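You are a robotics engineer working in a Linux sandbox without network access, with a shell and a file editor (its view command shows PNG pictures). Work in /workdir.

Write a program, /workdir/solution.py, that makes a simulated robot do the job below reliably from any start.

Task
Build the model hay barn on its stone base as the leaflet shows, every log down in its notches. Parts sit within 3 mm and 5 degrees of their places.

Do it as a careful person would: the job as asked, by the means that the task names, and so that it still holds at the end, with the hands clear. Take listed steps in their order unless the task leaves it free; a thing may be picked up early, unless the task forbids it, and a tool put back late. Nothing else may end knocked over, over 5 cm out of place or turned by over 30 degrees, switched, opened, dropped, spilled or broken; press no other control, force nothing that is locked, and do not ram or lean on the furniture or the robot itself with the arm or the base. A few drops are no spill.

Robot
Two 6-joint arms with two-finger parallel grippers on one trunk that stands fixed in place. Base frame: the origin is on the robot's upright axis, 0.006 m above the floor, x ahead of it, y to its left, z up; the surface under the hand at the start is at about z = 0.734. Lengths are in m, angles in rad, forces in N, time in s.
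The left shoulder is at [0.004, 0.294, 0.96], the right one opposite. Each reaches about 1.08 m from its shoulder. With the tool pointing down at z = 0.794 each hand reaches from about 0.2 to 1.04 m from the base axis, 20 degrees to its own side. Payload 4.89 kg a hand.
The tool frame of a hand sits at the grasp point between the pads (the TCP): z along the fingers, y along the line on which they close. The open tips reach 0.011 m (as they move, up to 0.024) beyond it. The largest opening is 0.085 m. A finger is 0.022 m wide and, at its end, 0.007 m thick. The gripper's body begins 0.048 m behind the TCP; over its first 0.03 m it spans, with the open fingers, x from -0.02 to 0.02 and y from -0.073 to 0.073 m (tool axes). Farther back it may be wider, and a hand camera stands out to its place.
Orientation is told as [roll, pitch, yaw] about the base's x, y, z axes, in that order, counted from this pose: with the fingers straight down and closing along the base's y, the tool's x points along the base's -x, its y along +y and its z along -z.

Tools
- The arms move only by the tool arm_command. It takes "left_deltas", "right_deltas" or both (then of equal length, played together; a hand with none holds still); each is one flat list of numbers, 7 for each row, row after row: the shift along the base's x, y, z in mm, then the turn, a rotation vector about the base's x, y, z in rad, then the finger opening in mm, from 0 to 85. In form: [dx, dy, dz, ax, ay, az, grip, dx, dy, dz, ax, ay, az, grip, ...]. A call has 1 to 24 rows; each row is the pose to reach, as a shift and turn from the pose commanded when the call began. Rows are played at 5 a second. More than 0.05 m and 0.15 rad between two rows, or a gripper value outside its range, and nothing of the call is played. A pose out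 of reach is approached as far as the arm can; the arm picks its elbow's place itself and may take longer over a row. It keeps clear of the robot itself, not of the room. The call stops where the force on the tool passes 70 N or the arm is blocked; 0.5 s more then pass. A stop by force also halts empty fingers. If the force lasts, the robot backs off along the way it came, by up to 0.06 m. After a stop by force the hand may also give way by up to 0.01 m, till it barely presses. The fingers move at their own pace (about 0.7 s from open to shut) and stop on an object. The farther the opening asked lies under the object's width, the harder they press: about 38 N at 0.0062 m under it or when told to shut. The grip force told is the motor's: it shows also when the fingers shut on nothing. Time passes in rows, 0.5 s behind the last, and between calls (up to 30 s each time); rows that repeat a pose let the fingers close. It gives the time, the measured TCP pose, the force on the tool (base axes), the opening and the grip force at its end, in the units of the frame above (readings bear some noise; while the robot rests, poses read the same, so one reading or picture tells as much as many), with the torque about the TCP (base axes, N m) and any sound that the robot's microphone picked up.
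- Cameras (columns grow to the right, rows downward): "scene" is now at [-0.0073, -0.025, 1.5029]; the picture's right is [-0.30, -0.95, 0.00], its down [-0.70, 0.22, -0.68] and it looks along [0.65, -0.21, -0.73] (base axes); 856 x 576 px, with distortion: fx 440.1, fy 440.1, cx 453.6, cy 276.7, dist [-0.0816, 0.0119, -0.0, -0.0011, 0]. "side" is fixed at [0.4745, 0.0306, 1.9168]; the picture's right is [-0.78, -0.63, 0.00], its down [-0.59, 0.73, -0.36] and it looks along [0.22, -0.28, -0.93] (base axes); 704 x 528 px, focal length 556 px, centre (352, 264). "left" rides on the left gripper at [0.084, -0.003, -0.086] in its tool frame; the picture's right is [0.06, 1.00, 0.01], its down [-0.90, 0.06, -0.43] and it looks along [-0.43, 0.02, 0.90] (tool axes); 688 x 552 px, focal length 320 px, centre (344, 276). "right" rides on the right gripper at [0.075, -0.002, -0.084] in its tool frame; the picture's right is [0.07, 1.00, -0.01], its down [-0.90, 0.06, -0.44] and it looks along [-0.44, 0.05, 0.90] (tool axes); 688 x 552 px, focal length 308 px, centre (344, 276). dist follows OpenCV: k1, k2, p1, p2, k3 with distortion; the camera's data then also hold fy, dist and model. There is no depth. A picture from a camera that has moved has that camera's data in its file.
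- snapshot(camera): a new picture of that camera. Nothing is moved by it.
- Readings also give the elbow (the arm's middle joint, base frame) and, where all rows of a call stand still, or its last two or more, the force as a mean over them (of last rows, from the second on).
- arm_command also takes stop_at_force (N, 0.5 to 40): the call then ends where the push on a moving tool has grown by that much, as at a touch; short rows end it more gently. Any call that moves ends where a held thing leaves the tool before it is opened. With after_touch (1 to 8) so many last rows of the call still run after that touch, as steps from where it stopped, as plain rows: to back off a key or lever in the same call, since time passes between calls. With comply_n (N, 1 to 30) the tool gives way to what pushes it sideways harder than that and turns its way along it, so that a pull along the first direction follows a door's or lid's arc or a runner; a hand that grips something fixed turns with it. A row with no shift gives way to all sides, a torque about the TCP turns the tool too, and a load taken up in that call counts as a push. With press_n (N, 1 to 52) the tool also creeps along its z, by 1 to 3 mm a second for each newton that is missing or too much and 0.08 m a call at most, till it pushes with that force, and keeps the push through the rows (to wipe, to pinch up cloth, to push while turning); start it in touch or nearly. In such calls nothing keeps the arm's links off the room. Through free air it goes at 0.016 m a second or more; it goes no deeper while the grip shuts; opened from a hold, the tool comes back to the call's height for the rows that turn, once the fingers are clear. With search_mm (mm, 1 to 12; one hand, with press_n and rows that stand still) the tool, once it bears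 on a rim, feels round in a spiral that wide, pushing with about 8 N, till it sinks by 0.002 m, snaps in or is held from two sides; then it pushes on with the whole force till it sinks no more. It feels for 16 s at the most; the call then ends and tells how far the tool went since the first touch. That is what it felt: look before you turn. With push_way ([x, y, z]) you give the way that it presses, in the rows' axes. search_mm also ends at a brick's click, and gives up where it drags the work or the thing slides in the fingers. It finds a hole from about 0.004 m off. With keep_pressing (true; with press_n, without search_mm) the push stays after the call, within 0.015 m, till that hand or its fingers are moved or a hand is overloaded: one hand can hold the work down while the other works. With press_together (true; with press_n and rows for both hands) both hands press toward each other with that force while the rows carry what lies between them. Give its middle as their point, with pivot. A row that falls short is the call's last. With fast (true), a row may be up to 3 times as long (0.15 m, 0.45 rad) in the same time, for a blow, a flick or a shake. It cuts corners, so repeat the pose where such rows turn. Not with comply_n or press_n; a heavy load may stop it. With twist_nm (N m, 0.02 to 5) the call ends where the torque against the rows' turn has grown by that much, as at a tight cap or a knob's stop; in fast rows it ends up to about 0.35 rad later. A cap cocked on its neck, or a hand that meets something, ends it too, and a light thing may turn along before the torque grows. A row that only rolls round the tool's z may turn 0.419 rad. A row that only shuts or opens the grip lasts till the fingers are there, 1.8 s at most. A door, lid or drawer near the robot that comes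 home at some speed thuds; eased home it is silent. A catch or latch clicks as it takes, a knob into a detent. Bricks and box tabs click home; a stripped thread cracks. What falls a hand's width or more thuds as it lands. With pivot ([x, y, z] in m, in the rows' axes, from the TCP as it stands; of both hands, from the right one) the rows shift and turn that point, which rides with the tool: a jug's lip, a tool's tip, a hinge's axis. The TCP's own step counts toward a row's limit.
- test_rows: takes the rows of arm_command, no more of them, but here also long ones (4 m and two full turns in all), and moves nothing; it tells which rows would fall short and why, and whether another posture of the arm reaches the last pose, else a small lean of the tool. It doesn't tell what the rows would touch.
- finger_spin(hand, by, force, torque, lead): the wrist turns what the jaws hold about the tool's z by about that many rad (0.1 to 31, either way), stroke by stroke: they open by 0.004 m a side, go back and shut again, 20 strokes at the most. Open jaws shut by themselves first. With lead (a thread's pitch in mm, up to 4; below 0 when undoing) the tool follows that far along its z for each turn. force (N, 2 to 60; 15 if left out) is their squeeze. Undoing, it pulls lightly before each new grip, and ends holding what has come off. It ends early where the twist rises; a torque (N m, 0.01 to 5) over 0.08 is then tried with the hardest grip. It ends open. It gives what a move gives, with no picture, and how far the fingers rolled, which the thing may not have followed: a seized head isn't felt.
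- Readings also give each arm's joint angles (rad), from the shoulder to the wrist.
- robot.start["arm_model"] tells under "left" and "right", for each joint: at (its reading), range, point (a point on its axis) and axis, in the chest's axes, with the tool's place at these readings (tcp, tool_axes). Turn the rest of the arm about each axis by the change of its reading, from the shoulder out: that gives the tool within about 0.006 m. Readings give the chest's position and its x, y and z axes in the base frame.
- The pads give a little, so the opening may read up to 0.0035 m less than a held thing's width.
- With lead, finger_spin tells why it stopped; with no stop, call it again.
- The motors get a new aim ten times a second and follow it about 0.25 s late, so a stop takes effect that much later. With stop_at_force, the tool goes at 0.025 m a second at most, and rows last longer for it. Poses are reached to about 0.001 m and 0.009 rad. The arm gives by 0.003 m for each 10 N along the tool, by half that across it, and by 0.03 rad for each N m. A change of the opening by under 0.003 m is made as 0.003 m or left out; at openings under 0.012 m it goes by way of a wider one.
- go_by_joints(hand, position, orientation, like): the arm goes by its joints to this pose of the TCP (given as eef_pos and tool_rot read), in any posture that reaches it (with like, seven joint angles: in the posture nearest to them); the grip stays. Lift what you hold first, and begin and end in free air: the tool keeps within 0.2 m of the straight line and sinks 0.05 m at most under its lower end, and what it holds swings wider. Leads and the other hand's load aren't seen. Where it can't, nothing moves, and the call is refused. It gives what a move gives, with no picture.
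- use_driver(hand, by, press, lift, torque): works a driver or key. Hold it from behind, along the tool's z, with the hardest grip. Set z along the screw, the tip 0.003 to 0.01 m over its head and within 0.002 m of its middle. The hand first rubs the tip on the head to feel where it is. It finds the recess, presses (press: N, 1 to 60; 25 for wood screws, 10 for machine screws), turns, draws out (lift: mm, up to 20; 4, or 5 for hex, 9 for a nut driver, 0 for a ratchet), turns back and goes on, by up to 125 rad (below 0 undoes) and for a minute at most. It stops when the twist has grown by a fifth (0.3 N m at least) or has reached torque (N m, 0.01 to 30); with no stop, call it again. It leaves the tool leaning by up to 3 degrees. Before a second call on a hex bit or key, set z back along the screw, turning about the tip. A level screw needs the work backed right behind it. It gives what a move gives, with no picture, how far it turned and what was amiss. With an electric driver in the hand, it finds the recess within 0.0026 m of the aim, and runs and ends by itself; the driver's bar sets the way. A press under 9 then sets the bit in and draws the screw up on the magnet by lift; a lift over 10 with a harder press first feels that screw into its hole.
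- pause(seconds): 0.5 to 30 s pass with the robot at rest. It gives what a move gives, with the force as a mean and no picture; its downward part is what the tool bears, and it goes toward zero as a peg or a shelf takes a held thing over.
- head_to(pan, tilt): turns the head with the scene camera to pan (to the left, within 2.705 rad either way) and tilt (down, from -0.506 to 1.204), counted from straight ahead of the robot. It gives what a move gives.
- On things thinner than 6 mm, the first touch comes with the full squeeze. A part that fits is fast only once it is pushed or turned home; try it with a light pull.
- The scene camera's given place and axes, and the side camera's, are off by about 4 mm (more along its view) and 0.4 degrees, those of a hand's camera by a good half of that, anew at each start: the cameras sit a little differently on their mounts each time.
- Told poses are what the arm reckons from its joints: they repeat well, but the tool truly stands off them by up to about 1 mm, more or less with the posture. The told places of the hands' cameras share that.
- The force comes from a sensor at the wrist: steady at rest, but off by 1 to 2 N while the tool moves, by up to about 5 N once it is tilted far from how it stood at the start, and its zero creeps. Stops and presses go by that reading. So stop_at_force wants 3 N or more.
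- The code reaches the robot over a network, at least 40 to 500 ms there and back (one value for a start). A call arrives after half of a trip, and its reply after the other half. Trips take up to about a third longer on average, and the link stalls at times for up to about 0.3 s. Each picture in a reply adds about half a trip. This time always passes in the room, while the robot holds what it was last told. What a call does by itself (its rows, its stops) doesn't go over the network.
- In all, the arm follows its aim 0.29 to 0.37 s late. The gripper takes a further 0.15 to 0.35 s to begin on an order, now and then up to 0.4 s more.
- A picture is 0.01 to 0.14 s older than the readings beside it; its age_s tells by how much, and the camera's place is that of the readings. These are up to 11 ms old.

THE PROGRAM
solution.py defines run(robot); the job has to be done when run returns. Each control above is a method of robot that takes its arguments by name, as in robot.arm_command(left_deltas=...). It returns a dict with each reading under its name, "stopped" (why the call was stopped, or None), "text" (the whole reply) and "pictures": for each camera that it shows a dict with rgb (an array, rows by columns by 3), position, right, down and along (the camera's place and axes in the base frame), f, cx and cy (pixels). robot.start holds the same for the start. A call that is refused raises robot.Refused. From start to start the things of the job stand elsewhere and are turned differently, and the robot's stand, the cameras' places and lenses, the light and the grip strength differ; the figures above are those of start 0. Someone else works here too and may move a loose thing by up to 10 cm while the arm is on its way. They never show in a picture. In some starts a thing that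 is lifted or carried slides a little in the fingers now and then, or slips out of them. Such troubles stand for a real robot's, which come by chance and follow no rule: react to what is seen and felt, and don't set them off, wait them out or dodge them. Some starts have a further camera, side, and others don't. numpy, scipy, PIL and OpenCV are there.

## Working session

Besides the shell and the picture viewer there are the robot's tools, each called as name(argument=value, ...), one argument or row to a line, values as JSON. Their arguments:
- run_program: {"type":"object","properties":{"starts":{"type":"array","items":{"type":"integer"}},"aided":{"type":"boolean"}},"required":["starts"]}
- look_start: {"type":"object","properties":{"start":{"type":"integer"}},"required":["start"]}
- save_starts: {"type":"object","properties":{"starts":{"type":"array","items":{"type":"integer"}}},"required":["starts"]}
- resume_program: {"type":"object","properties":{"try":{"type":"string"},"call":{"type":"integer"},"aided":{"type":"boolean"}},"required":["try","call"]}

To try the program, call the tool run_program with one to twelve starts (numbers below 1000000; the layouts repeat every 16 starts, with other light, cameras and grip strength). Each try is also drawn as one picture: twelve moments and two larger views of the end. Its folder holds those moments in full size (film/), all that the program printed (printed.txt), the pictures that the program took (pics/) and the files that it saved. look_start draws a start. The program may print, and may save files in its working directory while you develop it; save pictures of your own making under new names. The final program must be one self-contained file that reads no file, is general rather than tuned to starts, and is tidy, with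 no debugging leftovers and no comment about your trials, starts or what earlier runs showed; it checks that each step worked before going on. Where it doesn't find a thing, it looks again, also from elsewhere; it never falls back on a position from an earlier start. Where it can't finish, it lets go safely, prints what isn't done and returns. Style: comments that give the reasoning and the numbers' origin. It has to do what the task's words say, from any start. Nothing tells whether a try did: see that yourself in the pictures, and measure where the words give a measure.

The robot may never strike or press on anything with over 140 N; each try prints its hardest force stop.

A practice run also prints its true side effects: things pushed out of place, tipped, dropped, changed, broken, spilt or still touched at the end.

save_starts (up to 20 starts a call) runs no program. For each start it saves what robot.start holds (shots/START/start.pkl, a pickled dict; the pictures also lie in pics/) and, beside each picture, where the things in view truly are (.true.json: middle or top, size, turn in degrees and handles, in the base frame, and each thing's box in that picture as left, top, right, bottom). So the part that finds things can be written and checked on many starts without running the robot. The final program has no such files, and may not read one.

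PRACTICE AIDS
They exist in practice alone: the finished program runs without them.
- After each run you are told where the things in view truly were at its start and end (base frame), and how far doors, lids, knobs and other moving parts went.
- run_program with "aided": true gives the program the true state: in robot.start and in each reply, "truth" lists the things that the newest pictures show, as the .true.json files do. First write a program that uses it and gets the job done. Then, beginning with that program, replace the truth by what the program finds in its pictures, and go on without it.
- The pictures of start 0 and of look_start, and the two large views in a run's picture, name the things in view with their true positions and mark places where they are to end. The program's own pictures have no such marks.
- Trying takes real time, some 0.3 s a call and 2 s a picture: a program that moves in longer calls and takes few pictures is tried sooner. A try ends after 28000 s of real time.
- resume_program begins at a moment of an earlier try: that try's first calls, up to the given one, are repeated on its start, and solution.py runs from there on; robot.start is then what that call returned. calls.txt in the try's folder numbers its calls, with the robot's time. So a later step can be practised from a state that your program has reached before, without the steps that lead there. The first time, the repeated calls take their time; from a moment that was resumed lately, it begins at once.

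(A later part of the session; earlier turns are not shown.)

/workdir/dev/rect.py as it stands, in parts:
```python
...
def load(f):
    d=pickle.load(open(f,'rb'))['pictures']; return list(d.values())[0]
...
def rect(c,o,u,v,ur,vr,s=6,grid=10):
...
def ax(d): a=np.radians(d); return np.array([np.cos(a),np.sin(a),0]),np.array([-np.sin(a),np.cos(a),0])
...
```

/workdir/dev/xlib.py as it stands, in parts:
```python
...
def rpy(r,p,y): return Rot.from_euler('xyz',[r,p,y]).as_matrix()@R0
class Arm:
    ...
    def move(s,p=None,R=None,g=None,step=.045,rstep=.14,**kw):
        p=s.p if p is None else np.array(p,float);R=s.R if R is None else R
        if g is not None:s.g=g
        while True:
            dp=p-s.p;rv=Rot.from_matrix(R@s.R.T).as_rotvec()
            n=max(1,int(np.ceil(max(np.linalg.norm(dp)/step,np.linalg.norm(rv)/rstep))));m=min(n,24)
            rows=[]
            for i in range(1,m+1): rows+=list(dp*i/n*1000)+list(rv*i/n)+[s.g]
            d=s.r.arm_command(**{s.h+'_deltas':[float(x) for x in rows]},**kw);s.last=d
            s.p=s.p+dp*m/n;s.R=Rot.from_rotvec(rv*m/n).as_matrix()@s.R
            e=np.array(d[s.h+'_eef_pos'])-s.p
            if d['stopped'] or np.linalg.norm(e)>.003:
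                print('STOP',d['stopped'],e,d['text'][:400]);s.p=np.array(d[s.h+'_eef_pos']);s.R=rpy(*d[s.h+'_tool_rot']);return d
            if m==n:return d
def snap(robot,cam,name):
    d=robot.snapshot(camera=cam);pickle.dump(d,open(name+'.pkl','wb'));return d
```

```bash
cd /workdir; ls runs; grep -v -E '^(left_|right_)' runs/*3_start0/printed.txt | cut -c1-260; python3 - <<'E'
import json,glob
for s in (0,16,32,5,21,37):
    th={}
    for f in glob.glob(f'shots/{s}/pics/*.true.json'):
        for t in json.load(open(f))['things']: th[(t['name'],tuple(t['centre']))]=t
    print(s,[(k[0][:2],k[1],th[k]['yaw']) for k in sorted(th)][:5])
print({t['tilt'] for f in glob.glob('shots/*/pics/*.true.json') for t in json.load(open(f))['things']})
E
```

```text
002_start0
003_start0
free 38.1 None [0.4599, -0.4001, 0.7677] [0.0, 0.0, -0.001] [0.3, 0.1, 0.4] [-0.01, 0.05, 0.0] 0.0853 0.0 [('left_mean force', [-0.23, -0.26, -0.02]), ('right_mean force', [0.3, 0.11, 0.28])]
STOP stopped in row 19 (right hand): the force on the tool changed by as much as was asked; the commanded pose now lies on the row's line, as far along as the tool got [ 0.0007 -0.0002  0.0099] clock: 43.1
touch85 43.1 stopped in row 19 (right hand): the force on the tool changed by as much as was asked; the commanded pose now lies on the row's line, as far along as the tool got [0.4607, -0.4002, 0.7449] [0.0, 0.0, -0.001] [-0.1, -0.3, 0.5] [0.05, -0.03, 0.02] 0
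after 44.5 None [0.4607, -0.4002, 0.7449] [0.0, 0.0, -0.001] [0.1, 0.3, 0.2] [-0.04, 0.02, 0.02] 0.0853 0.0 [('left_mean force', [-0.2, -0.24, -0.06]), ('right_mean force', [-0.01, 0.1, 0.2])]
up10 45.7 None [0.46, -0.3999, 0.7548] [0.0, -0.002, -0.001] [0.5, -0.1, 0.1] [0.03, 0.07, -0.01] 0.0853 0.0 []
free 50.6 None [0.4605, -0.4001, 0.7676] [0.0, 0.0, -0.001] [-0.1, -0.4, 0.1] [0.06, -0.02, -0.02] 0.0605 0.1 [('left_mean force', [-0.28, -0.12, 0.13]), ('right_mean force', [0.33, -0.39, 0.0])]
STOP stopped in row 13 (right hand): the force on the tool changed by as much as was asked; the commanded pose now lies on the row's line, as far along as the tool got [ 0.0007 -0.0004  0.018 ] clock: 54.4
touch60 54.4 stopped in row 13 (right hand): the force on the tool changed by as much as was asked; the commanded pose now lies on the row's line, as far along as the tool got [0.4607, -0.4004, 0.753] [0.0, 0.0, -0.001] [0.5, 0.3, 0.5] [-0.04, 0.05, 0.01] 0.06
after 55.8 None [0.4607, -0.4004, 0.753] [0.0, 0.0, -0.001] [0.2, -0.1, 0.0] [0.02, 0.03, 0.01] 0.0605 0.1 [('left_mean force', [-0.25, -0.08, 0.14]), ('right_mean force', [0.3, 0.07, 0.23])]
up10 56.9 None [0.4605, -0.4001, 0.7626] [0.0, 0.0, -0.001] [-0.2, 0.0, -0.3] [0.01, -0.02, -0.01] 0.0605 0.0 []
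free 61.9 None [0.4596, -0.3998, 0.7671] [0.0, 0.0, -0.001] [0.0, 0.1, 0.1] [-0.02, 0.0, -0.02] 0.0403 0.0 [('left_mean force', [-0.32, -0.18, 0.21]), ('right_mean force', [0.11, 0.36, -0.14])]
STOP stopped in row 10 (right hand): the force on the tool changed by as much as was asked; the commanded pose now lies on the row's line, as far along as the tool got [0.     0.0002 0.0215] clock: 65.2
touch40 65.2 stopped in row 10 (right hand): the force on the tool changed by as much as was asked; the commanded pose now lies on the row's line, as far along as the tool got [0.46, -0.3998, 0.7565] [0.0, 0.0, -0.001] [0.2, 0.5, 0.7] [-0.07, 0.02, 0.02] 0.040
after 66.5 None [0.46, -0.3998, 0.7565] [0.0, 0.0, -0.001] [0.3, 0.1, 0.0] [-0.01, 0.05, 0.01] 0.0403 0.1 [('left_mean force', [-0.29, -0.17, 0.18]), ('right_mean force', [0.16, 0.09, 0.12])]
up10 67.7 None [0.4595, -0.3998, 0.7663] [0.0, 0.0, -0.001] [0.2, 0.2, -0.3] [-0.02, 0.04, -0.01] 0.0403 0.0 []
free 72.8 None [0.4605, -0.4001, 0.7683] [0.0, 0.0, -0.001] [0.1, -0.2, 0.0] [0.01, 0.02, -0.02] 0.0304 0.0 [('left_mean force', [-0.31, -0.12, 0.15]), ('right_mean force', [0.16, 0.05, 0.02])]
STOP stopped in row 10 (right hand): the force on the tool changed by as much as was asked; the commanded pose now lies on the row's line, as far along as the tool got [ 6.00e-04 -1.00e-04  2.27e-02] clock: 76.0
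touch30 76.0 stopped in row 10 (right hand): the force on the tool changed by as much as was asked; the commanded pose now lies on the row's line, as far along as the tool got [0.4606, -0.4001, 0.7577] [0.0, 0.0, -0.001] [0.0, 0.2, 0.2] [-0.02, 0.0, 0.02] 0.03
after 77.3 None [0.4606, -0.4002, 0.7578] [0.0, 0.0, -0.001] [0.4, -0.1, 0.4] [0.01, 0.07, 0.02] 0.0304 0.0 [('left_mean force', [-0.32, -0.09, 0.14]), ('right_mean force', [0.19, 0.04, 0.12])]
up10 78.5 None [0.4605, -0.4002, 0.768] [0.0, 0.0, -0.001] [-0.1, 0.3, 0.2] [-0.05, -0.02, -0.02] 0.0304 0.1 []
free 83.2 None [0.4596, -0.3999, 0.7678] [0.0, 0.0, -0.001] [0.4, 0.4, -0.1] [-0.07, 0.07, -0.01] 0.0223 0.2 [('left_mean force', [-0.34, -0.14, 0.15]), ('right_mean force', [0.3, 0.29, 0.06])]
STOP stopped in row 9 (right hand): the force on the tool changed by as much as was asked; the commanded pose now lies on the row's line, as far along as the tool got [-0.0005  0.0001  0.0233] clock: 86.4
touch22 86.4 stopped in row 9 (right hand): the force on the tool changed by as much as was asked; the commanded pose now lies on the row's line, as far along as the tool got [0.4595, -0.3999, 0.7583] [0.0, 0.0, -0.001] [0.5, 0.0, 0.4] [0.0, 0.05, 0.0] 0.0223 
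after 87.7 None [0.4595, -0.3999, 0.7583] [0.0, 0.0, -0.001] [0.1, -0.1, 0.5] [0.01, 0.01, 0.01] 0.0223 0.0 [('left_mean force', [-0.4, -0.12, 0.15]), ('right_mean force', [0.13, 0.02, 0.32])]
up10 88.8 None [0.4594, -0.3999, 0.7683] [0.0, -0.002, -0.001] [0.2, 0.8, -0.3] [-0.11, 0.03, 0.0] 0.0223 0.0 []
free 93.5 None [0.4603, -0.4001, 0.7685] [0.0, 0.0, -0.001] [0.5, -0.2, 0.3] [0.02, 0.07, -0.02] 0.0124 0.1 [('left_mean force', [-0.37, 0.07, 0.07]), ('right_mean force', [0.51, 0.1, 0.14])]
STOP stopped in row 9 (right hand): the force on the tool changed by as much as was asked; the commanded pose now lies on the row's line, as far along as the tool got [ 3.00e-04 -1.00e-04  2.35e-02] clock: 96.7
touch12 96.7 stopped in row 9 (right hand): the force on the tool changed by as much as was asked; the commanded pose now lies on the row's line, as far along as the tool got [0.4603, -0.4001, 0.7585] [0.0, 0.0, -0.001] [0.7, 0.4, 0.9] [-0.06, 0.05, 0.02] 0.01
after 98.0 None [0.4603, -0.4001, 0.7585] [0.0, 0.0, -0.001] [0.4, -0.1, 0.4] [0.01, 0.07, 0.01] 0.0124 0.0 [('left_mean force', [-0.42, 0.05, 0.16]), ('right_mean force', [0.37, 0.17, 0.54])]
up10 99.1 None [0.4603, -0.4003, 0.7682] [0.0, -0.002, -0.001] [0.0, -0.2, 0.3] [0.03, 0.02, -0.02] 0.0124 0.1 []
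free 103.8 None [0.4604, -0.4003, 0.7682] [0.0, 0.0, -0.001] [0.6, 0.1, 0.6] [-0.01, 0.1, -0.01] 0.0 27.2 [('left_mean force', [-0.08, -0.13, 0.26]), ('right_mean force', [0.5, -0.07, 0.19])]
STOP stopped in row 9 (right hand): the force on the tool changed by as much as was asked; the commanded pose now lies on the row's line, as far along as the tool got [-0.0004  0.0001  0.0232] clock: 107.0
touch0 107.0 stopped in row 9 (right hand): the force on the tool changed by as much as was asked; the commanded pose now lies on the row's line, as far along as the tool got [0.4596, -0.3999, 0.7582] [0.0, 0.0, -0.001] [1.0, -0.2, 0.8] [0.04, 0.12, 0.02] 0.0 
after 108.3 None [0.4596, -0.3999, 0.7583] [0.0, 0.0, -0.001] [0.4, 0.0, 0.2] [-0.01, 0.05, 0.01] 0.0 27.0 [('left_mean force', [-0.08, -0.11, 0.25]), ('right_mean force', [0.62, -0.1, 0.48])]
up10 109.5 None [0.4595, -0.4001, 0.7679] [0.0, 0.0, -0.001] [0.4, 0.1, -0.2] [0.0, 0.07, -0.01] 0.0 26.8 []
free 113.8 None [0.46, -0.3991, 0.7679] [0.0, 0.0, -0.001] [0.4, -0.7, -0.1] [0.09, 0.06, 0.0] 0.0 26.8 [('left_mean force', [-0.1, 0.04, 0.03]), ('right_mean force', [0.17, -0.45, -0.31])]
STOP stopped in row 10 (right hand): the force on the tool changed by as much as was asked; the commanded pose now lies on the row's line, as far along as the tool got [0.001  0.0009 0.0228] clock: 116.6
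touch0 116.6 stopped in row 10 (right hand): the force on the tool changed by as much as was asked; the commanded pose now lies on the row's line, as far along as the tool got [0.461, -0.3991, 0.7578] [0.0, 0.0, -0.001] [0.7, 0.1, 1.1] [-0.03, 0.07, 0.01] 0.0 
after 117.9 None [0.461, -0.3991, 0.7578] [0.0, 0.0, -0.001] [0.8, 0.2, 0.8] [-0.05, 0.12, 0.01] 0.0 27.4 [('left_mean force', [-0.11, 0.08, 0.02]), ('right_mean force', [0.51, -0.01, 0.83])]
up10 119.0 None [0.4606, -0.3991, 0.7678] [0.0, 0.0, -0.001] [0.3, -0.1, 0.2] [0.0, 0.04, -0.02] 0.0 26.9 []
grip20 127.6 None [0.6697, -0.3302, 0.7614] [0.0, 0.003, 0.26] [0.1, -0.2, 0.0] [0.02, 0.01, 0.0] 0.022 17.1 [('left_mean force', [0.05, -0.07, -0.02]), ('right_mean force', [0.42, -0.19, 0.24])]
 128.9 None [0.6697, -0.3302, 0.7613] [0.0, 0.003, 0.26] [0.1, -0.2, 0.6] [0.0, 0.1, 0.0] 0.022 17.5 [('left_mean force', [0.05, -0.08, 0.0]), ('right_mean force', [0.42, -0.24, 0.29])]
grip16 130.3 None [0.6697, -0.3302, 0.7614] [0.0, 0.003, 0.26] [0.6, 0.1, 0.4] [-0.03, 0.09, 0.01] 0.022 28.7 [('left_mean force', [0.02, -0.07, -0.02]), ('right_mean force', [0.47, -0.23, 0.23])]
 131.6 None [0.6697, -0.3302, 0.7614] [0.0, 0.003, 0.26] [0.7, 0.1, 0.8] [-0.03, 0.18, -0.01] 0.022 29.5 [('left_mean force', [0.03, -0.09, -0.04]), ('right_mean force', [0.5, -0.26, 0.3])]
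grip0 133.4 None [0.6696, -0.3302, 0.7614] [0.0, 0.003, 0.26] [0.3, -0.7, -0.1] [0.1, 0.05, 0.0] 0.022 37.2 [('left_mean force', [0.01, -0.03, -0.02]), ('right_mean force', [0.49, -0.24, 0.32])]
 134.7 None [0.6697, -0.3302, 0.7614] [0.0, 0.003, 0.26] [0.2, -0.1, 0.2] [0.01, 0.03, 0.0] 0.022 37.9 [('left_mean force', [0.02, -0.02, -0.01]), ('right_mean force', [0.48, -0.23, 0.28])]
lifted 137.8 None [0.6695, -0.3305, 0.8001] [0.0, 0.0, 0.26] [0.1, -0.1, -0.4] [0.01, 0.02, -0.02] 0.022 37.5 [('left_mean force', [-0.12, 0.19, 0.12]), ('right_mean force', [0.35, -0.19, -0.62])]
STOP stopped in row 23 (right hand): the force on the tool changed by as much as was asked; the commanded pose now lies on the row's line, as far along as the tool got [-0.0003 -0.0005  0.0063] clock: 143.8
down 143.8 stopped in row 23 (right hand): the force on the tool changed by as much as was asked; the commanded pose now lies on the row's line, as far along as the tool got [0.6697, -0.3305, 0.7613] [0.0, 0.0, 0.26] [0.4, -0.2, 0.9] [0.06, -0.08, 0.01] 0.022 
 145.1 None [0.6698, -0.3305, 0.7613] [0.0, 0.0, 0.26] [0.4, -0.1, 0.5] [0.0, 0.04, 0.0] 0.022 37.2 [('left_mean force', [0.04, 0.11, 0.09]), ('right_mean force', [0.2, 0.03, 0.43])]
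slide 147.1 None [0.6655, -0.3316, 0.7613] [0.0, 0.0, 0.26] [0.9, -0.1, -0.3] [0.01, 0.14, -0.02] 0.022 37.5 []
slide 149.1 None [0.662, -0.3326, 0.7613] [0.0, 0.0, 0.26] [0.6, 0.2, 0.3] [-0.03, 0.09, 0.0] 0.022 37.0 []
slide 151.1 None [0.6578, -0.3337, 0.7612] [0.0, 0.0, 0.26] [0.4, 0.2, 0.1] [-0.02, 0.07, -0.01] 0.022 38.1 []
STOP stopped in row 10 (left hand): the force on the tool changed by as much as was asked; the commanded pose now lies on the row's line, as far along as the tool got [0.0005 0.0006 0.0158] clock: 167.9
onroof 167.9 stopped in row 10 (left hand): the force on the tool changed by as much as was asked; the commanded pose now lies on the row's line, as far along as the tool got [0.8755, 0.0686, 0.7658] [-0.005, -0.3, -0.005] [0.2, 1.1, 1.1] [-0.16, 0.02, -0.04] 
drag 170.7 None [0.8703, 0.0684, 0.7659] [-0.005, -0.3, -0.003] [0.4, 1.4, 0.3] [-0.21, 0.08, -0.07] 0.0 27.3 []
drag 172.8 None [0.8656, 0.0687, 0.766] [-0.005, -0.3, -0.003] [0.2, 1.2, -0.2] [-0.16, 0.03, -0.05] 0.0 26.9 []
drag 175.0 None [0.8601, 0.0683, 0.766] [-0.005, -0.3, -0.005] [0.5, 1.2, 0.2] [-0.17, 0.08, -0.04] 0.0 26.8 []
STOP None [-0.0028255 -0.0023255  0.       ] clock: 196.5
basepush 196.5 None [0.529, -0.2175, 0.761] [0.001, 0.007, 0.789] [-6.4, -8.3, 2.5] [0.04, 0.07, -0.01] 0.0 27.9 []
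STOP None [0.0025165 0.0023165 0.       ] clock: 197.7
0.96 every row is in reach
0.965 every row is in reach
0.97 every row is in reach
0.975 every row is in reach
0.98 every row is in reach
0.985 every row is in reach
0 [('ba', (0.599, -0.148, 0.75), 135.0), ('ga', (0.652, 0.162, 0.756), -173.0), ('lo', (0.674, -0.698, 0.745), 171.0), ('lo', (0.679, -0.514, 0.745), 165.0), ('lo', (0.68, -0.646, 0.745), 180.0)]
16 [('ba', (0.599, -0.148, 0.75), 135.0), ('ga', (0.652, 0.162, 0.756), -173.0), ('lo', (0.674, -0.697, 0.745), 171.0), ('lo', (0.679, -0.514, 0.745), 165.0), ('lo', (0.68, -0.646, 0.745), 180.0)]
32 [('ba', (0.599, -0.148, 0.75), 135.0), ('ga', (0.652, 0.162, 0.756), -173.0), ('lo', (0.674, -0.697, 0.745), 171.0), ('lo', (0.679, -0.514, 0.745), 165.0), ('lo', (0.68, -0.646, 0.745), 180.0)]
5 [('ba', (0.848, -0.06, 0.753), -86.0), ('ga', (0.848, 0.31, 0.759), -4.0), ('lo', (0.676, 0.019, 0.748), -73.0), ('lo', (0.765, -0.258, 0.748), 1.0), ('lo', (0.781, -0.409, 0.748), 1.0)]
21 [('ba', (0.848, -0.06, 0.753), -86.0), ('ga', (0.848, 0.31, 0.759), -4.0), ('lo', (0.676, 0.019, 0.748), -73.0), ('lo', (0.765, -0.258, 0.748), 1.0), ('lo', (0.781, -0.409, 0.748), 1.0)]
37 [('ba', (0.848, -0.06, 0.753), -86.0), ('ga', (0.848, 0.31, 0.759), -4.0), ('lo', (0.676, 0.019, 0.748), -73.0), ('lo', (0.765, -0.258, 0.748), 1.0), ('lo', (0.781, -0.409, 0.748), 1.0)]
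{0}
```

```bash
cd /workdir; cat > dev/t1.py <<'E'
from rect import *
D='runs/003_start0/'
o=[.55,-.17,1.0]
out=[]
for g in (85,40,22): out.append(rect(load(D+f'g{g}.pkl'),np.array(o)+[0,.011,0],[1,0,0],[0,0,1],(-90,90),(-30,160),s=2.6))
a=np.hstack(out)
b=rect(load(D+'gside.pkl'),np.array(o)+[0,.02,0],[1,0,0],[0,0,1],(-110,70),(-30,160),s=2.6)
h=cv2.resize(load(D+'held.pkl')['rgb'][...,::-1],None,fx=b.shape[0]/552,fy=b.shape[0]/552)
b=np.hstack([b,h]);b=np.pad(b,((0,0),(0,a.shape[1]-b.shape[1]),(0,0)))
u,v=ax(96)
c=rect(load(D+'roofend.pkl'),np.array([.907,.07,.734])+u*.1075,-v,[0,0,1],(-50,50),(-5,35),s=7)
c2=rect(load(D+'roofend.pkl'),np.array([.907,.07,.734])+u*.0975,-v,[0,0,1],(-50,50),(-5,35),s=7)
c=np.hstack([c,c2]);c=np.pad(c,((0,0),(0,a.shape[1]-c.shape[1]),(0,0)))
cv2.imwrite('v/a.png',np.vstack([a,b,c]))
E
python3 dev/t1.py
```

```text
(no output)
```

View /workdir/v/a.png

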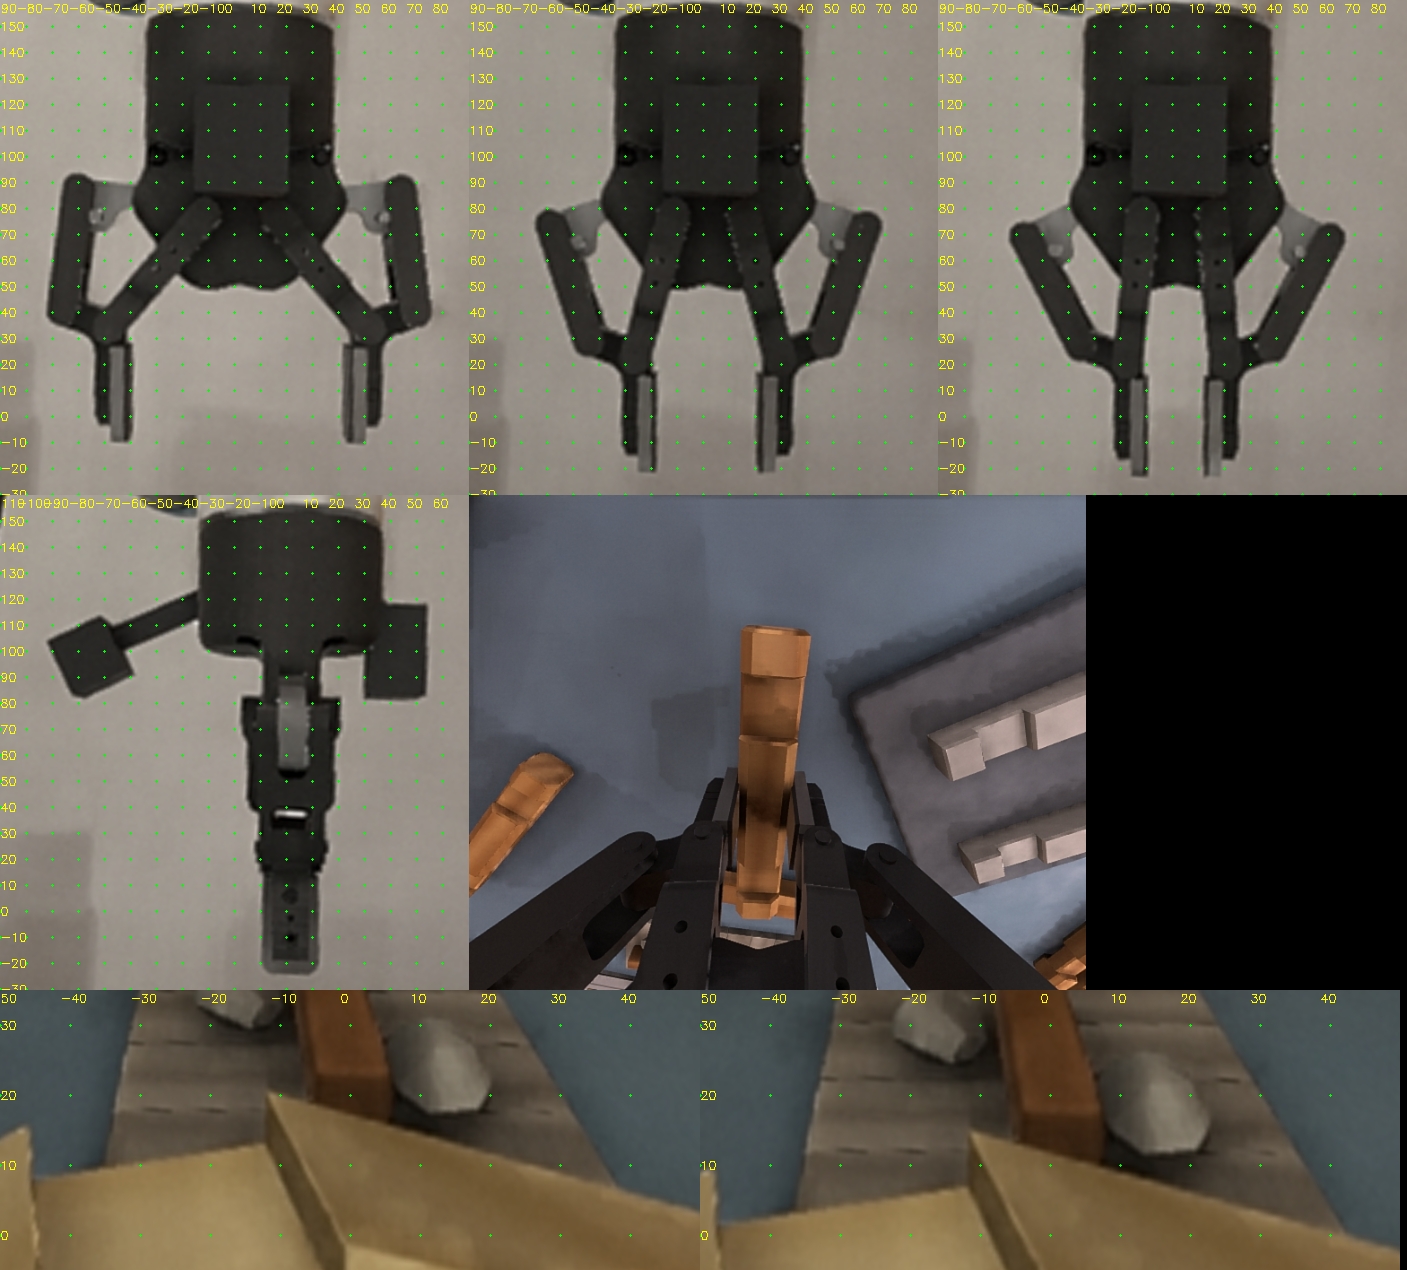

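```bash
cd /workdir; sed -i "s/print('STOP',d\['stopped'\],e,d\['text'\]\[:400\]);//" dev/xlib.py; cat dev/xlib.py > solution.py; cat >> solution.py <<'E'
def err(A,d,tag=''):
    h=A.h
    e=(np.array(d[h+'_eef_pos'])-A.p)*1000;r=Rot.from_matrix(rpy(*d[h+'_tool_rot'])@A.R.T).as_rotvec()*1000
    print(tag,d['clock'],np.round(e,1),np.round(r).astype(int),d[h+'_contact_force'],(d['stopped'] or '')[:30])
def rows(A,ds,**kw):
    r=[]
    for x in ds: r+=[float(v) for v in x]+[0,0,0,A.g]
    d=A.r.arm_command(**{A.h+'_deltas':r},**kw);A.p=A.p+np.array(ds[-1])/1000;return d
def run(robot):
    L=Arm(robot,'left');R=Arm(robot,'right')
    L.move([.5,.4,1.05])
    for P,yaw in (([.6,-.15,.87],.8),([.85,-.06,.87],-1.4)):
        err(R,R.move(P,rpy(0,0,yaw)),'arrive');err(R,robot.pause(seconds=.5),'pause');err(R,robot.pause(seconds=2),'pause')
        for dx in ([.3,0,0],[.3,0,0],[.3,0,0],[-.5,0,0],[-.5,0,0],[0,.5,0],[0,.5,0],[0,-.5,0],[0,-.5,0]):
            err(R,rows(R,[dx]*2),str(dx))
        for k in range(2):
            err(R,rows(R,[[0,0,-8]]*2),'dn8');err(R,rows(R,[[0,0,-2*i] for i in range(1,5)],stop_at_force=4),'dn8 slow');err(R,rows(R,[[0,0,-1*i] for i in range(1,5)],stop_at_force=4),'dn4 slow')
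            err(R,rows(R,[[0,0,20]]*2),'up')
        for a in (.003,.003,.003,-.005,-.005):
            err(R,R.move(R=Rot.from_rotvec([0,0,a]).as_matrix()@R.R),f'yaw{a}')
    R.move([.5,-.5,1.0],rpy(0,0,0))
    L.move([.80,.10,.86],rpy(0,-.3,0),g=0)
    L.move([.875,.068,.772]);d=L.move([.875,.068,.75],step=.0015,stop_at_force=3)
    err(L,rows(L,[[0,0,-1.5]]*2),'press')
    for i in range(3): err(L,rows(L,[[-2*k,0,0] for k in range(1,4)]),'drag')
    L.move(L.p+[0,0,.08]);L.move([.84,.05,.83],rpy(0,0,0),g=85)
    L.move([.90,.0,.81],rpy(0,-.6,1.67));snap(robot,'left','roofend')
    L.move([.88,.07,.81],rpy(0,-.6,.1));snap(robot,'left','roofside')
    L.move([.85,.07,.85],rpy(0,0,0));L.move([.87,.07,.83],rpy(0,0,1.67));snap(robot,'left','rooftop')
    L.move([.5,.4,1.05],rpy(0,0,0))
    c=np.array([.599,-.148])
    for i,(yaw,pit) in enumerate(((-2.2,0),(-.785,0),(-.785,.5),(.785,-.5),(.785,0),(2.355,0),(2.355,.5))):
        R.move([*c,.86],rpy(0,pit,yaw));rows(R,[[0,0,0]]);snap(robot,'right',f'cal{i}')
E
```

```text
(no output)
```

run_program(
  starts=[16],
)

```text
start 16: the program ran to its end; ended at 134 s after 90 calls; force stops 0; side effects: none; picture: runs/005_start16/film.png
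truly, at the start (base frame, m): barn base middle [0.599, -0.148, 0.75], turned 135.0 degrees; short log middle [0.741, 0.115, 0.745], turned -176.0 degrees; short log middle [0.782, -0.477, 0.745], turned -26.0 degrees; long log middle [0.674, -0.697, 0.745], turned 171.0 degrees; long log middle [0.68, -0.646, 0.745], turned 180.0 degrees; short log middle [0.849, -0.611, 0.745], turned -2.0 degrees; short log middle [0.651, -0.579, 0.745], turned 3.0 degrees; long log middle [0.679, -0.514, 0.745], turned 165.0 degrees; long log middle [0.984, -0.568, 0.745], turned -67.0 degrees; short log middle [0.911, -0.711, 0.745], turned 148.0 degrees; short log middle [0.67, -0.33, 0.745], turned -165.0 degrees; long log middle [0.737, 0.064, 0.745], turned -6.0 degrees; long log middle [0.719, 0.004, 0.745], turned 1.0 degrees; long log middle [0.783, -0.257, 0.745], turned -87.0 degrees; gable middle [0.652, 0.162, 0.756], turned -173.0 degrees; roof panel middle [0.907, 0.07, 0.744], turned -84.0 degrees
truly, at the end (base frame, m): barn base middle [0.599, -0.148, 0.75], turned 135.0 degrees; short log middle [0.741, 0.115, 0.745], turned -176.0 degrees; short log middle [0.782, -0.477, 0.745], turned -26.0 degrees; long log middle [0.674, -0.697, 0.745], turned 171.0 degrees; long log middle [0.68, -0.646, 0.745], turned 180.0 degrees; short log middle [0.849, -0.611, 0.745], turned -2.0 degrees; short log middle [0.651, -0.579, 0.745], turned 3.0 degrees; long log middle [0.679, -0.514, 0.745], turned 165.0 degrees; long log middle [0.984, -0.568, 0.745], turned -67.0 degrees; short log middle [0.911, -0.711, 0.745], turned 148.0 degrees; short log middle [0.67, -0.33, 0.745], turned -165.0 degrees; long log middle [0.737, 0.064, 0.745], turned -6.0 degrees; long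 log middle [0.719, 0.004, 0.745], turned 1.0 degrees; long log middle [0.783, -0.257, 0.745], turned -87.0 degrees; gable middle [0.652, 0.162, 0.756], turned -173.0 degrees; roof panel middle [0.889, 0.07, 0.744], turned -84.0 degrees
[0.3 0.3 0.1] [ 5  2 -1] [0.6, 0.1, -0.3] 
dn8 20.6 [ 0.2  0.2 -0.3] [ 3  4 -1] [0.7, 0.6, 0.6] 
dn8 slow 22.2 [ 0.7  0.3 -0.3] [ 5  2 -1] [0.9, 0.3, 0.1] 
dn4 slow 23.8 [0.7 0.2 0.5] [ 3  4 -1] [0.3, 0.1, 0.5] 
up 25.1 [-0.1  0.5  0.2] [ 5  2 -1] [0.5, 0.2, -1.1] 
dn8 26.2 [-0.1  0.5 -0.6] [ 3  4 -1] [0.7, 0.1, 0.4] 
dn8 slow 27.9 [-0.1 -0.3  0.1] [ 5  2 -1] [0.9, 0.0, 0.2] 
dn4 slow 29.5 [-0.1 -0.2 -0.1] [ 3  4 -1] [0.5, -0.2, 0.4] 
up 30.7 [ 0. -0.  0.] [ 5  2 -1] [0.5, 0.4, -0.6] 
yaw0.003 31.7 [ 0.  -0.  -0.1] [ 5  2 -4] [0.6, 0.0, -0.5] 
yaw0.003 32.8 [ 0.  -0.  -0.1] [5 2 2] [0.6, 0.4, -0.4] 
yaw0.003 33.8 [ 0.  -0.  -0.1] [ 5  2 -1] [0.4, 0.2, -0.4] 
yaw-0.005 34.8 [ 0.  -0.  -0.1] [5 2 4] [0.4, 0.3, -0.5] 
yaw-0.005 35.8 [ 0.  -0.  -0.1] [5 2 0] [0.4, 0.0, -0.5] 
arrive 39.9 [-0.3  0.8 -0.8] [-3  1  0] [0.3, 0.1, -0.1] 
pause 41.1 [-0.4  0.8 -0.6] [-4  1  2] [0.0, 0.1, 0.2] 
pause 43.9 [-0.5  0.8 -0.6] [-4  1  2] [0.0, 0.1, 0.2] 
[0.3, 0, 0] 45.0 [ 0.1  0.1 -0.5] [-4  1  2] [-0.1, 0.0, -0.1] 
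[0.3, 0, 0] 46.2 [-0.2  0.2 -0.5] [-4  1  2] [-0.1, -0.3, -0.2] 
[0.3, 0, 0] 47.4 [-0.5  0.2 -0.5] [-4  1  2] [0.0, -0.1, -0.4] 
[-0.5, 0, 0] 48.6 [ 0.   0.2 -0.5] [-4  1  2] [-0.1, 0.2, -0.1] 
[-0.5, 0, 0] 49.8 [ 0.5  0.1 -0.5] [-4  1  2] [-0.1, -0.2, -0.4] 
[0, 0.5, 0] 51.0 [ 0.5 -0.4 -0.5] [-4  1  2] [-0.3, -0.2, -0.3] 
[0, 0.5, 0] 52.3 [ 0.   0.6 -0.4] [-4  1  2] [0.0, -0.2, -0.1] 
[0, -0.5, 0] 53.5 [-0.4  0.1 -0.1] [-4  1  2] [0.2, -0.1, 0.1] 
[0, -0.5, 0] 54.7 [-0.4  0.6 -0.3] [-4  1  2] [0.2, -0.3, -0.2] 
dn8 55.9 [-0.1  0.3 -0.3] [-4  1  2] [0.5, 0.6, 0.1] 
dn8 slow 57.5 [0.  0.3 0. ] [-4  1  2] [1.1, -0.2, 0.4] 
dn4 slow 59.1 [-0.1  0.3 -0.5] [-4  1  2] [0.3, 0.4, 0.0] 
up 60.4 [0.2 0.2 0.2] [-4  1  2] [0.6, 0.3, -0.1] 
dn8 61.5 [ 0.  -0.1 -0.7] [-4  1  2] [0.3, 0.4, 0.2] 
dn8 slow 63.4 [ 0.1  0.2 -0.4] [-4  1  2] [0.8, 0.0, -0.1] 
dn4 slow 65.0 [0.2 0.  0.3] [-4  1  2] [0.2, -0.2, -0.2] 
up 66.2 [ 0.2  0.1 -0.3] [-4  1  2] [0.3, -0.1, -0.6] 
yaw0.003 67.3 [ 0.1  0.1 -0.5] [-4  1 -1] [0.5, 0.0, -0.7] 
yaw0.003 68.3 [ 0.1  0.1 -0.4] [-4  1 -4] [0.4, 0.1, -0.5] 
yaw0.003 69.3 [ 0.2  0.1 -0.4] [-3  1  2] [0.4, 0.1, -0.8] 
yaw-0.005 70.3 [ 0.2  0.  -0.4] [-3  1 -4] [0.3, -0.1, -0.8] 
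yaw-0.005 71.3 [ 0.2  0.  -0.4] [-4  1  3] [0.2, -0.4, -0.8] 
press 83.5 [0.  0.  1.4] [ 0 -2  0] [-0.7, 0.6, 3.6] 
drag 84.9 [1.  0.4 1.5] [ 0 -4  0] [2.1, 0.8, 4.0] 
drag 86.3 [0.8 0.3 1.7] [-2 -4 -1] [1.8, 0.9, 3.1] 
drag 87.8 [ 0.9 -0.5  1.6] [ 0 -4  0] [2.5, 0.9, 3.2]
```

```bash
cd /workdir; cat runs/*_start16/printed.txt
```

```text
arrive 4.6 [ 0.1  0.7 -0.1] [2 4 1] [0.7, 0.0, -0.2] 
pause 5.8 [ 0.3  0.1 -0.1] [ 5  2 -1] [0.7, -0.3, 0.0] 
pause 8.5 [ 0.3  0.1 -0.1] [ 5  2 -1] [0.7, -0.4, 0.2] 
[0.3, 0, 0] 9.7 [ 0.   0.1 -0.1] [ 5  2 -1] [0.6, -0.2, -0.1] 
[0.3, 0, 0] 10.9 [-0.3  0.1 -0.1] [ 5  2 -1] [0.8, -0.3, -0.3] 
[0.3, 0, 0] 12.1 [ 0.3 -0.2  0. ] [ 5  2 -1] [-0.1, 0.2, -0.3] 
[-0.5, 0, 0] 13.3 [0.  0.4 0. ] [ 5  2 -1] [0.0, 0.4, -0.2] 
[-0.5, 0, 0] 14.5 [ 0.5  0.3 -0.1] [ 5  2 -1] [0.0, 0.2, -0.4] 
[0, 0.5, 0] 15.8 [ 0.5 -0.2 -0.1] [ 5  2 -1] [0.5, 0.1, -0.2] 
[0, 0.5, 0] 17.0 [ 0.7  0.1 -0.3] [ 3  4 -1] [0.3, 0.0, -0.5] 
[0, -0.5, 0] 18.2 [ 0.3 -0.2  0.2] [ 5  2 -1] [0.6, -0.1, -0.1] 
[0, -0.5, 0] 19.4 [0.3 0.3 0.1] [ 5  2 -1] [0.6, 0.1, -0.3] 
dn8 20.6 [ 0.2  0.2 -0.3] [ 3  4 -1] [0.7, 0.6, 0.6] 
dn8 slow 22.2 [ 0.7  0.3 -0.3] [ 5  2 -1] [0.9, 0.3, 0.1] 
dn4 slow 23.8 [0.7 0.2 0.5] [ 3  4 -1] [0.3, 0.1, 0.5] 
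up 25.1 [-0.1  0.5  0.2] [ 5  2 -1] [0.5, 0.2, -1.1] 
dn8 26.2 [-0.1  0.5 -0.6] [ 3  4 -1] [0.7, 0.1, 0.4] 
dn8 slow 27.9 [-0.1 -0.3  0.1] [ 5  2 -1] [0.9, 0.0, 0.2] 
dn4 slow 29.5 [-0.1 -0.2 -0.1] [ 3  4 -1] [0.5, -0.2, 0.4] 
up 30.7 [ 0. -0.  0.] [ 5  2 -1] [0.5, 0.4, -0.6] 
yaw0.003 31.7 [ 0.  -0.  -0.1] [ 5  2 -4] [0.6, 0.0, -0.5] 
yaw0.003 32.8 [ 0.  -0.  -0.1] [5 2 2] [0.6, 0.4, -0.4] 
yaw0.003 33.8 [ 0.  -0.  -0.1] [ 5  2 -1] [0.4, 0.2, -0.4] 
yaw-0.005 34.8 [ 0.  -0.  -0.1] [5 2 4] [0.4, 0.3, -0.5] 
yaw-0.005 35.8 [ 0.  -0.  -0.1] [5 2 0] [0.4, 0.0, -0.5] 
arrive 39.9 [-0.3  0.8 -0.8] [-3  1  0] [0.3, 0.1, -0.1] 
pause 41.1 [-0.4  0.8 -0.6] [-4  1  2] [0.0, 0.1, 0.2] 
pause 43.9 [-0.5  0.8 -0.6] [-4  1  2] [0.0, 0.1, 0.2] 
[0.3, 0, 0] 45.0 [ 0.1  0.1 -0.5] [-4  1  2] [-0.1, 0.0, -0.1] 
[0.3, 0, 0] 46.2 [-0.2  0.2 -0.5] [-4  1  2] [-0.1, -0.3, -0.2] 
[0.3, 0, 0] 47.4 [-0.5  0.2 -0.5] [-4  1  2] [0.0, -0.1, -0.4] 
[-0.5, 0, 0] 48.6 [ 0.   0.2 -0.5] [-4  1  2] [-0.1, 0.2, -0.1] 
[-0.5, 0, 0] 49.8 [ 0.5  0.1 -0.5] [-4  1  2] [-0.1, -0.2, -0.4] 
[0, 0.5, 0] 51.0 [ 0.5 -0.4 -0.5] [-4  1  2] [-0.3, -0.2, -0.3] 
[0, 0.5, 0] 52.3 [ 0.   0.6 -0.4] [-4  1  2] [0.0, -0.2, -0.1] 
[0, -0.5, 0] 53.5 [-0.4  0.1 -0.1] [-4  1  2] [0.2, -0.1, 0.1] 
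[0, -0.5, 0] 54.7 [-0.4  0.6 -0.3] [-4  1  2] [0.2, -0.3, -0.2] 
dn8 55.9 [-0.1  0.3 -0.3] [-4  1  2] [0.5, 0.6, 0.1] 
dn8 slow 57.5 [0.  0.3 0. ] [-4  1  2] [1.1, -0.2, 0.4] 
dn4 slow 59.1 [-0.1  0.3 -0.5] [-4  1  2] [0.3, 0.4, 0.0] 
up 60.4 [0.2 0.2 0.2] [-4  1  2] [0.6, 0.3, -0.1] 
dn8 61.5 [ 0.  -0.1 -0.7] [-4  1  2] [0.3, 0.4, 0.2] 
dn8 slow 63.4 [ 0.1  0.2 -0.4] [-4  1  2] [0.8, 0.0, -0.1] 
dn4 slow 65.0 [0.2 0.  0.3] [-4  1  2] [0.2, -0.2, -0.2] 
up 66.2 [ 0.2  0.1 -0.3] [-4  1  2] [0.3, -0.1, -0.6] 
yaw0.003 67.3 [ 0.1  0.1 -0.5] [-4  1 -1] [0.5, 0.0, -0.7] 
yaw0.003 68.3 [ 0.1  0.1 -0.4] [-4  1 -4] [0.4, 0.1, -0.5] 
yaw0.003 69.3 [ 0.2  0.1 -0.4] [-3  1  2] [0.4, 0.1, -0.8] 
yaw-0.005 70.3 [ 0.2  0.  -0.4] [-3  1 -4] [0.3, -0.1, -0.8] 
yaw-0.005 71.3 [ 0.2  0.  -0.4] [-4  1  3] [0.2, -0.4, -0.8] 
press 83.5 [0.  0.  1.4] [ 0 -2  0] [-0.7, 0.6, 3.6] 
drag 84.9 [1.  0.4 1.5] [ 0 -4  0] [2.1, 0.8, 4.0] 
drag 86.3 [0.8 0.3 1.7] [-2 -4 -1] [1.8, 0.9, 3.1] 
drag 87.8 [ 0.9 -0.5  1.6] [ 0 -4  0] [2.5, 0.9, 3.2] 
```

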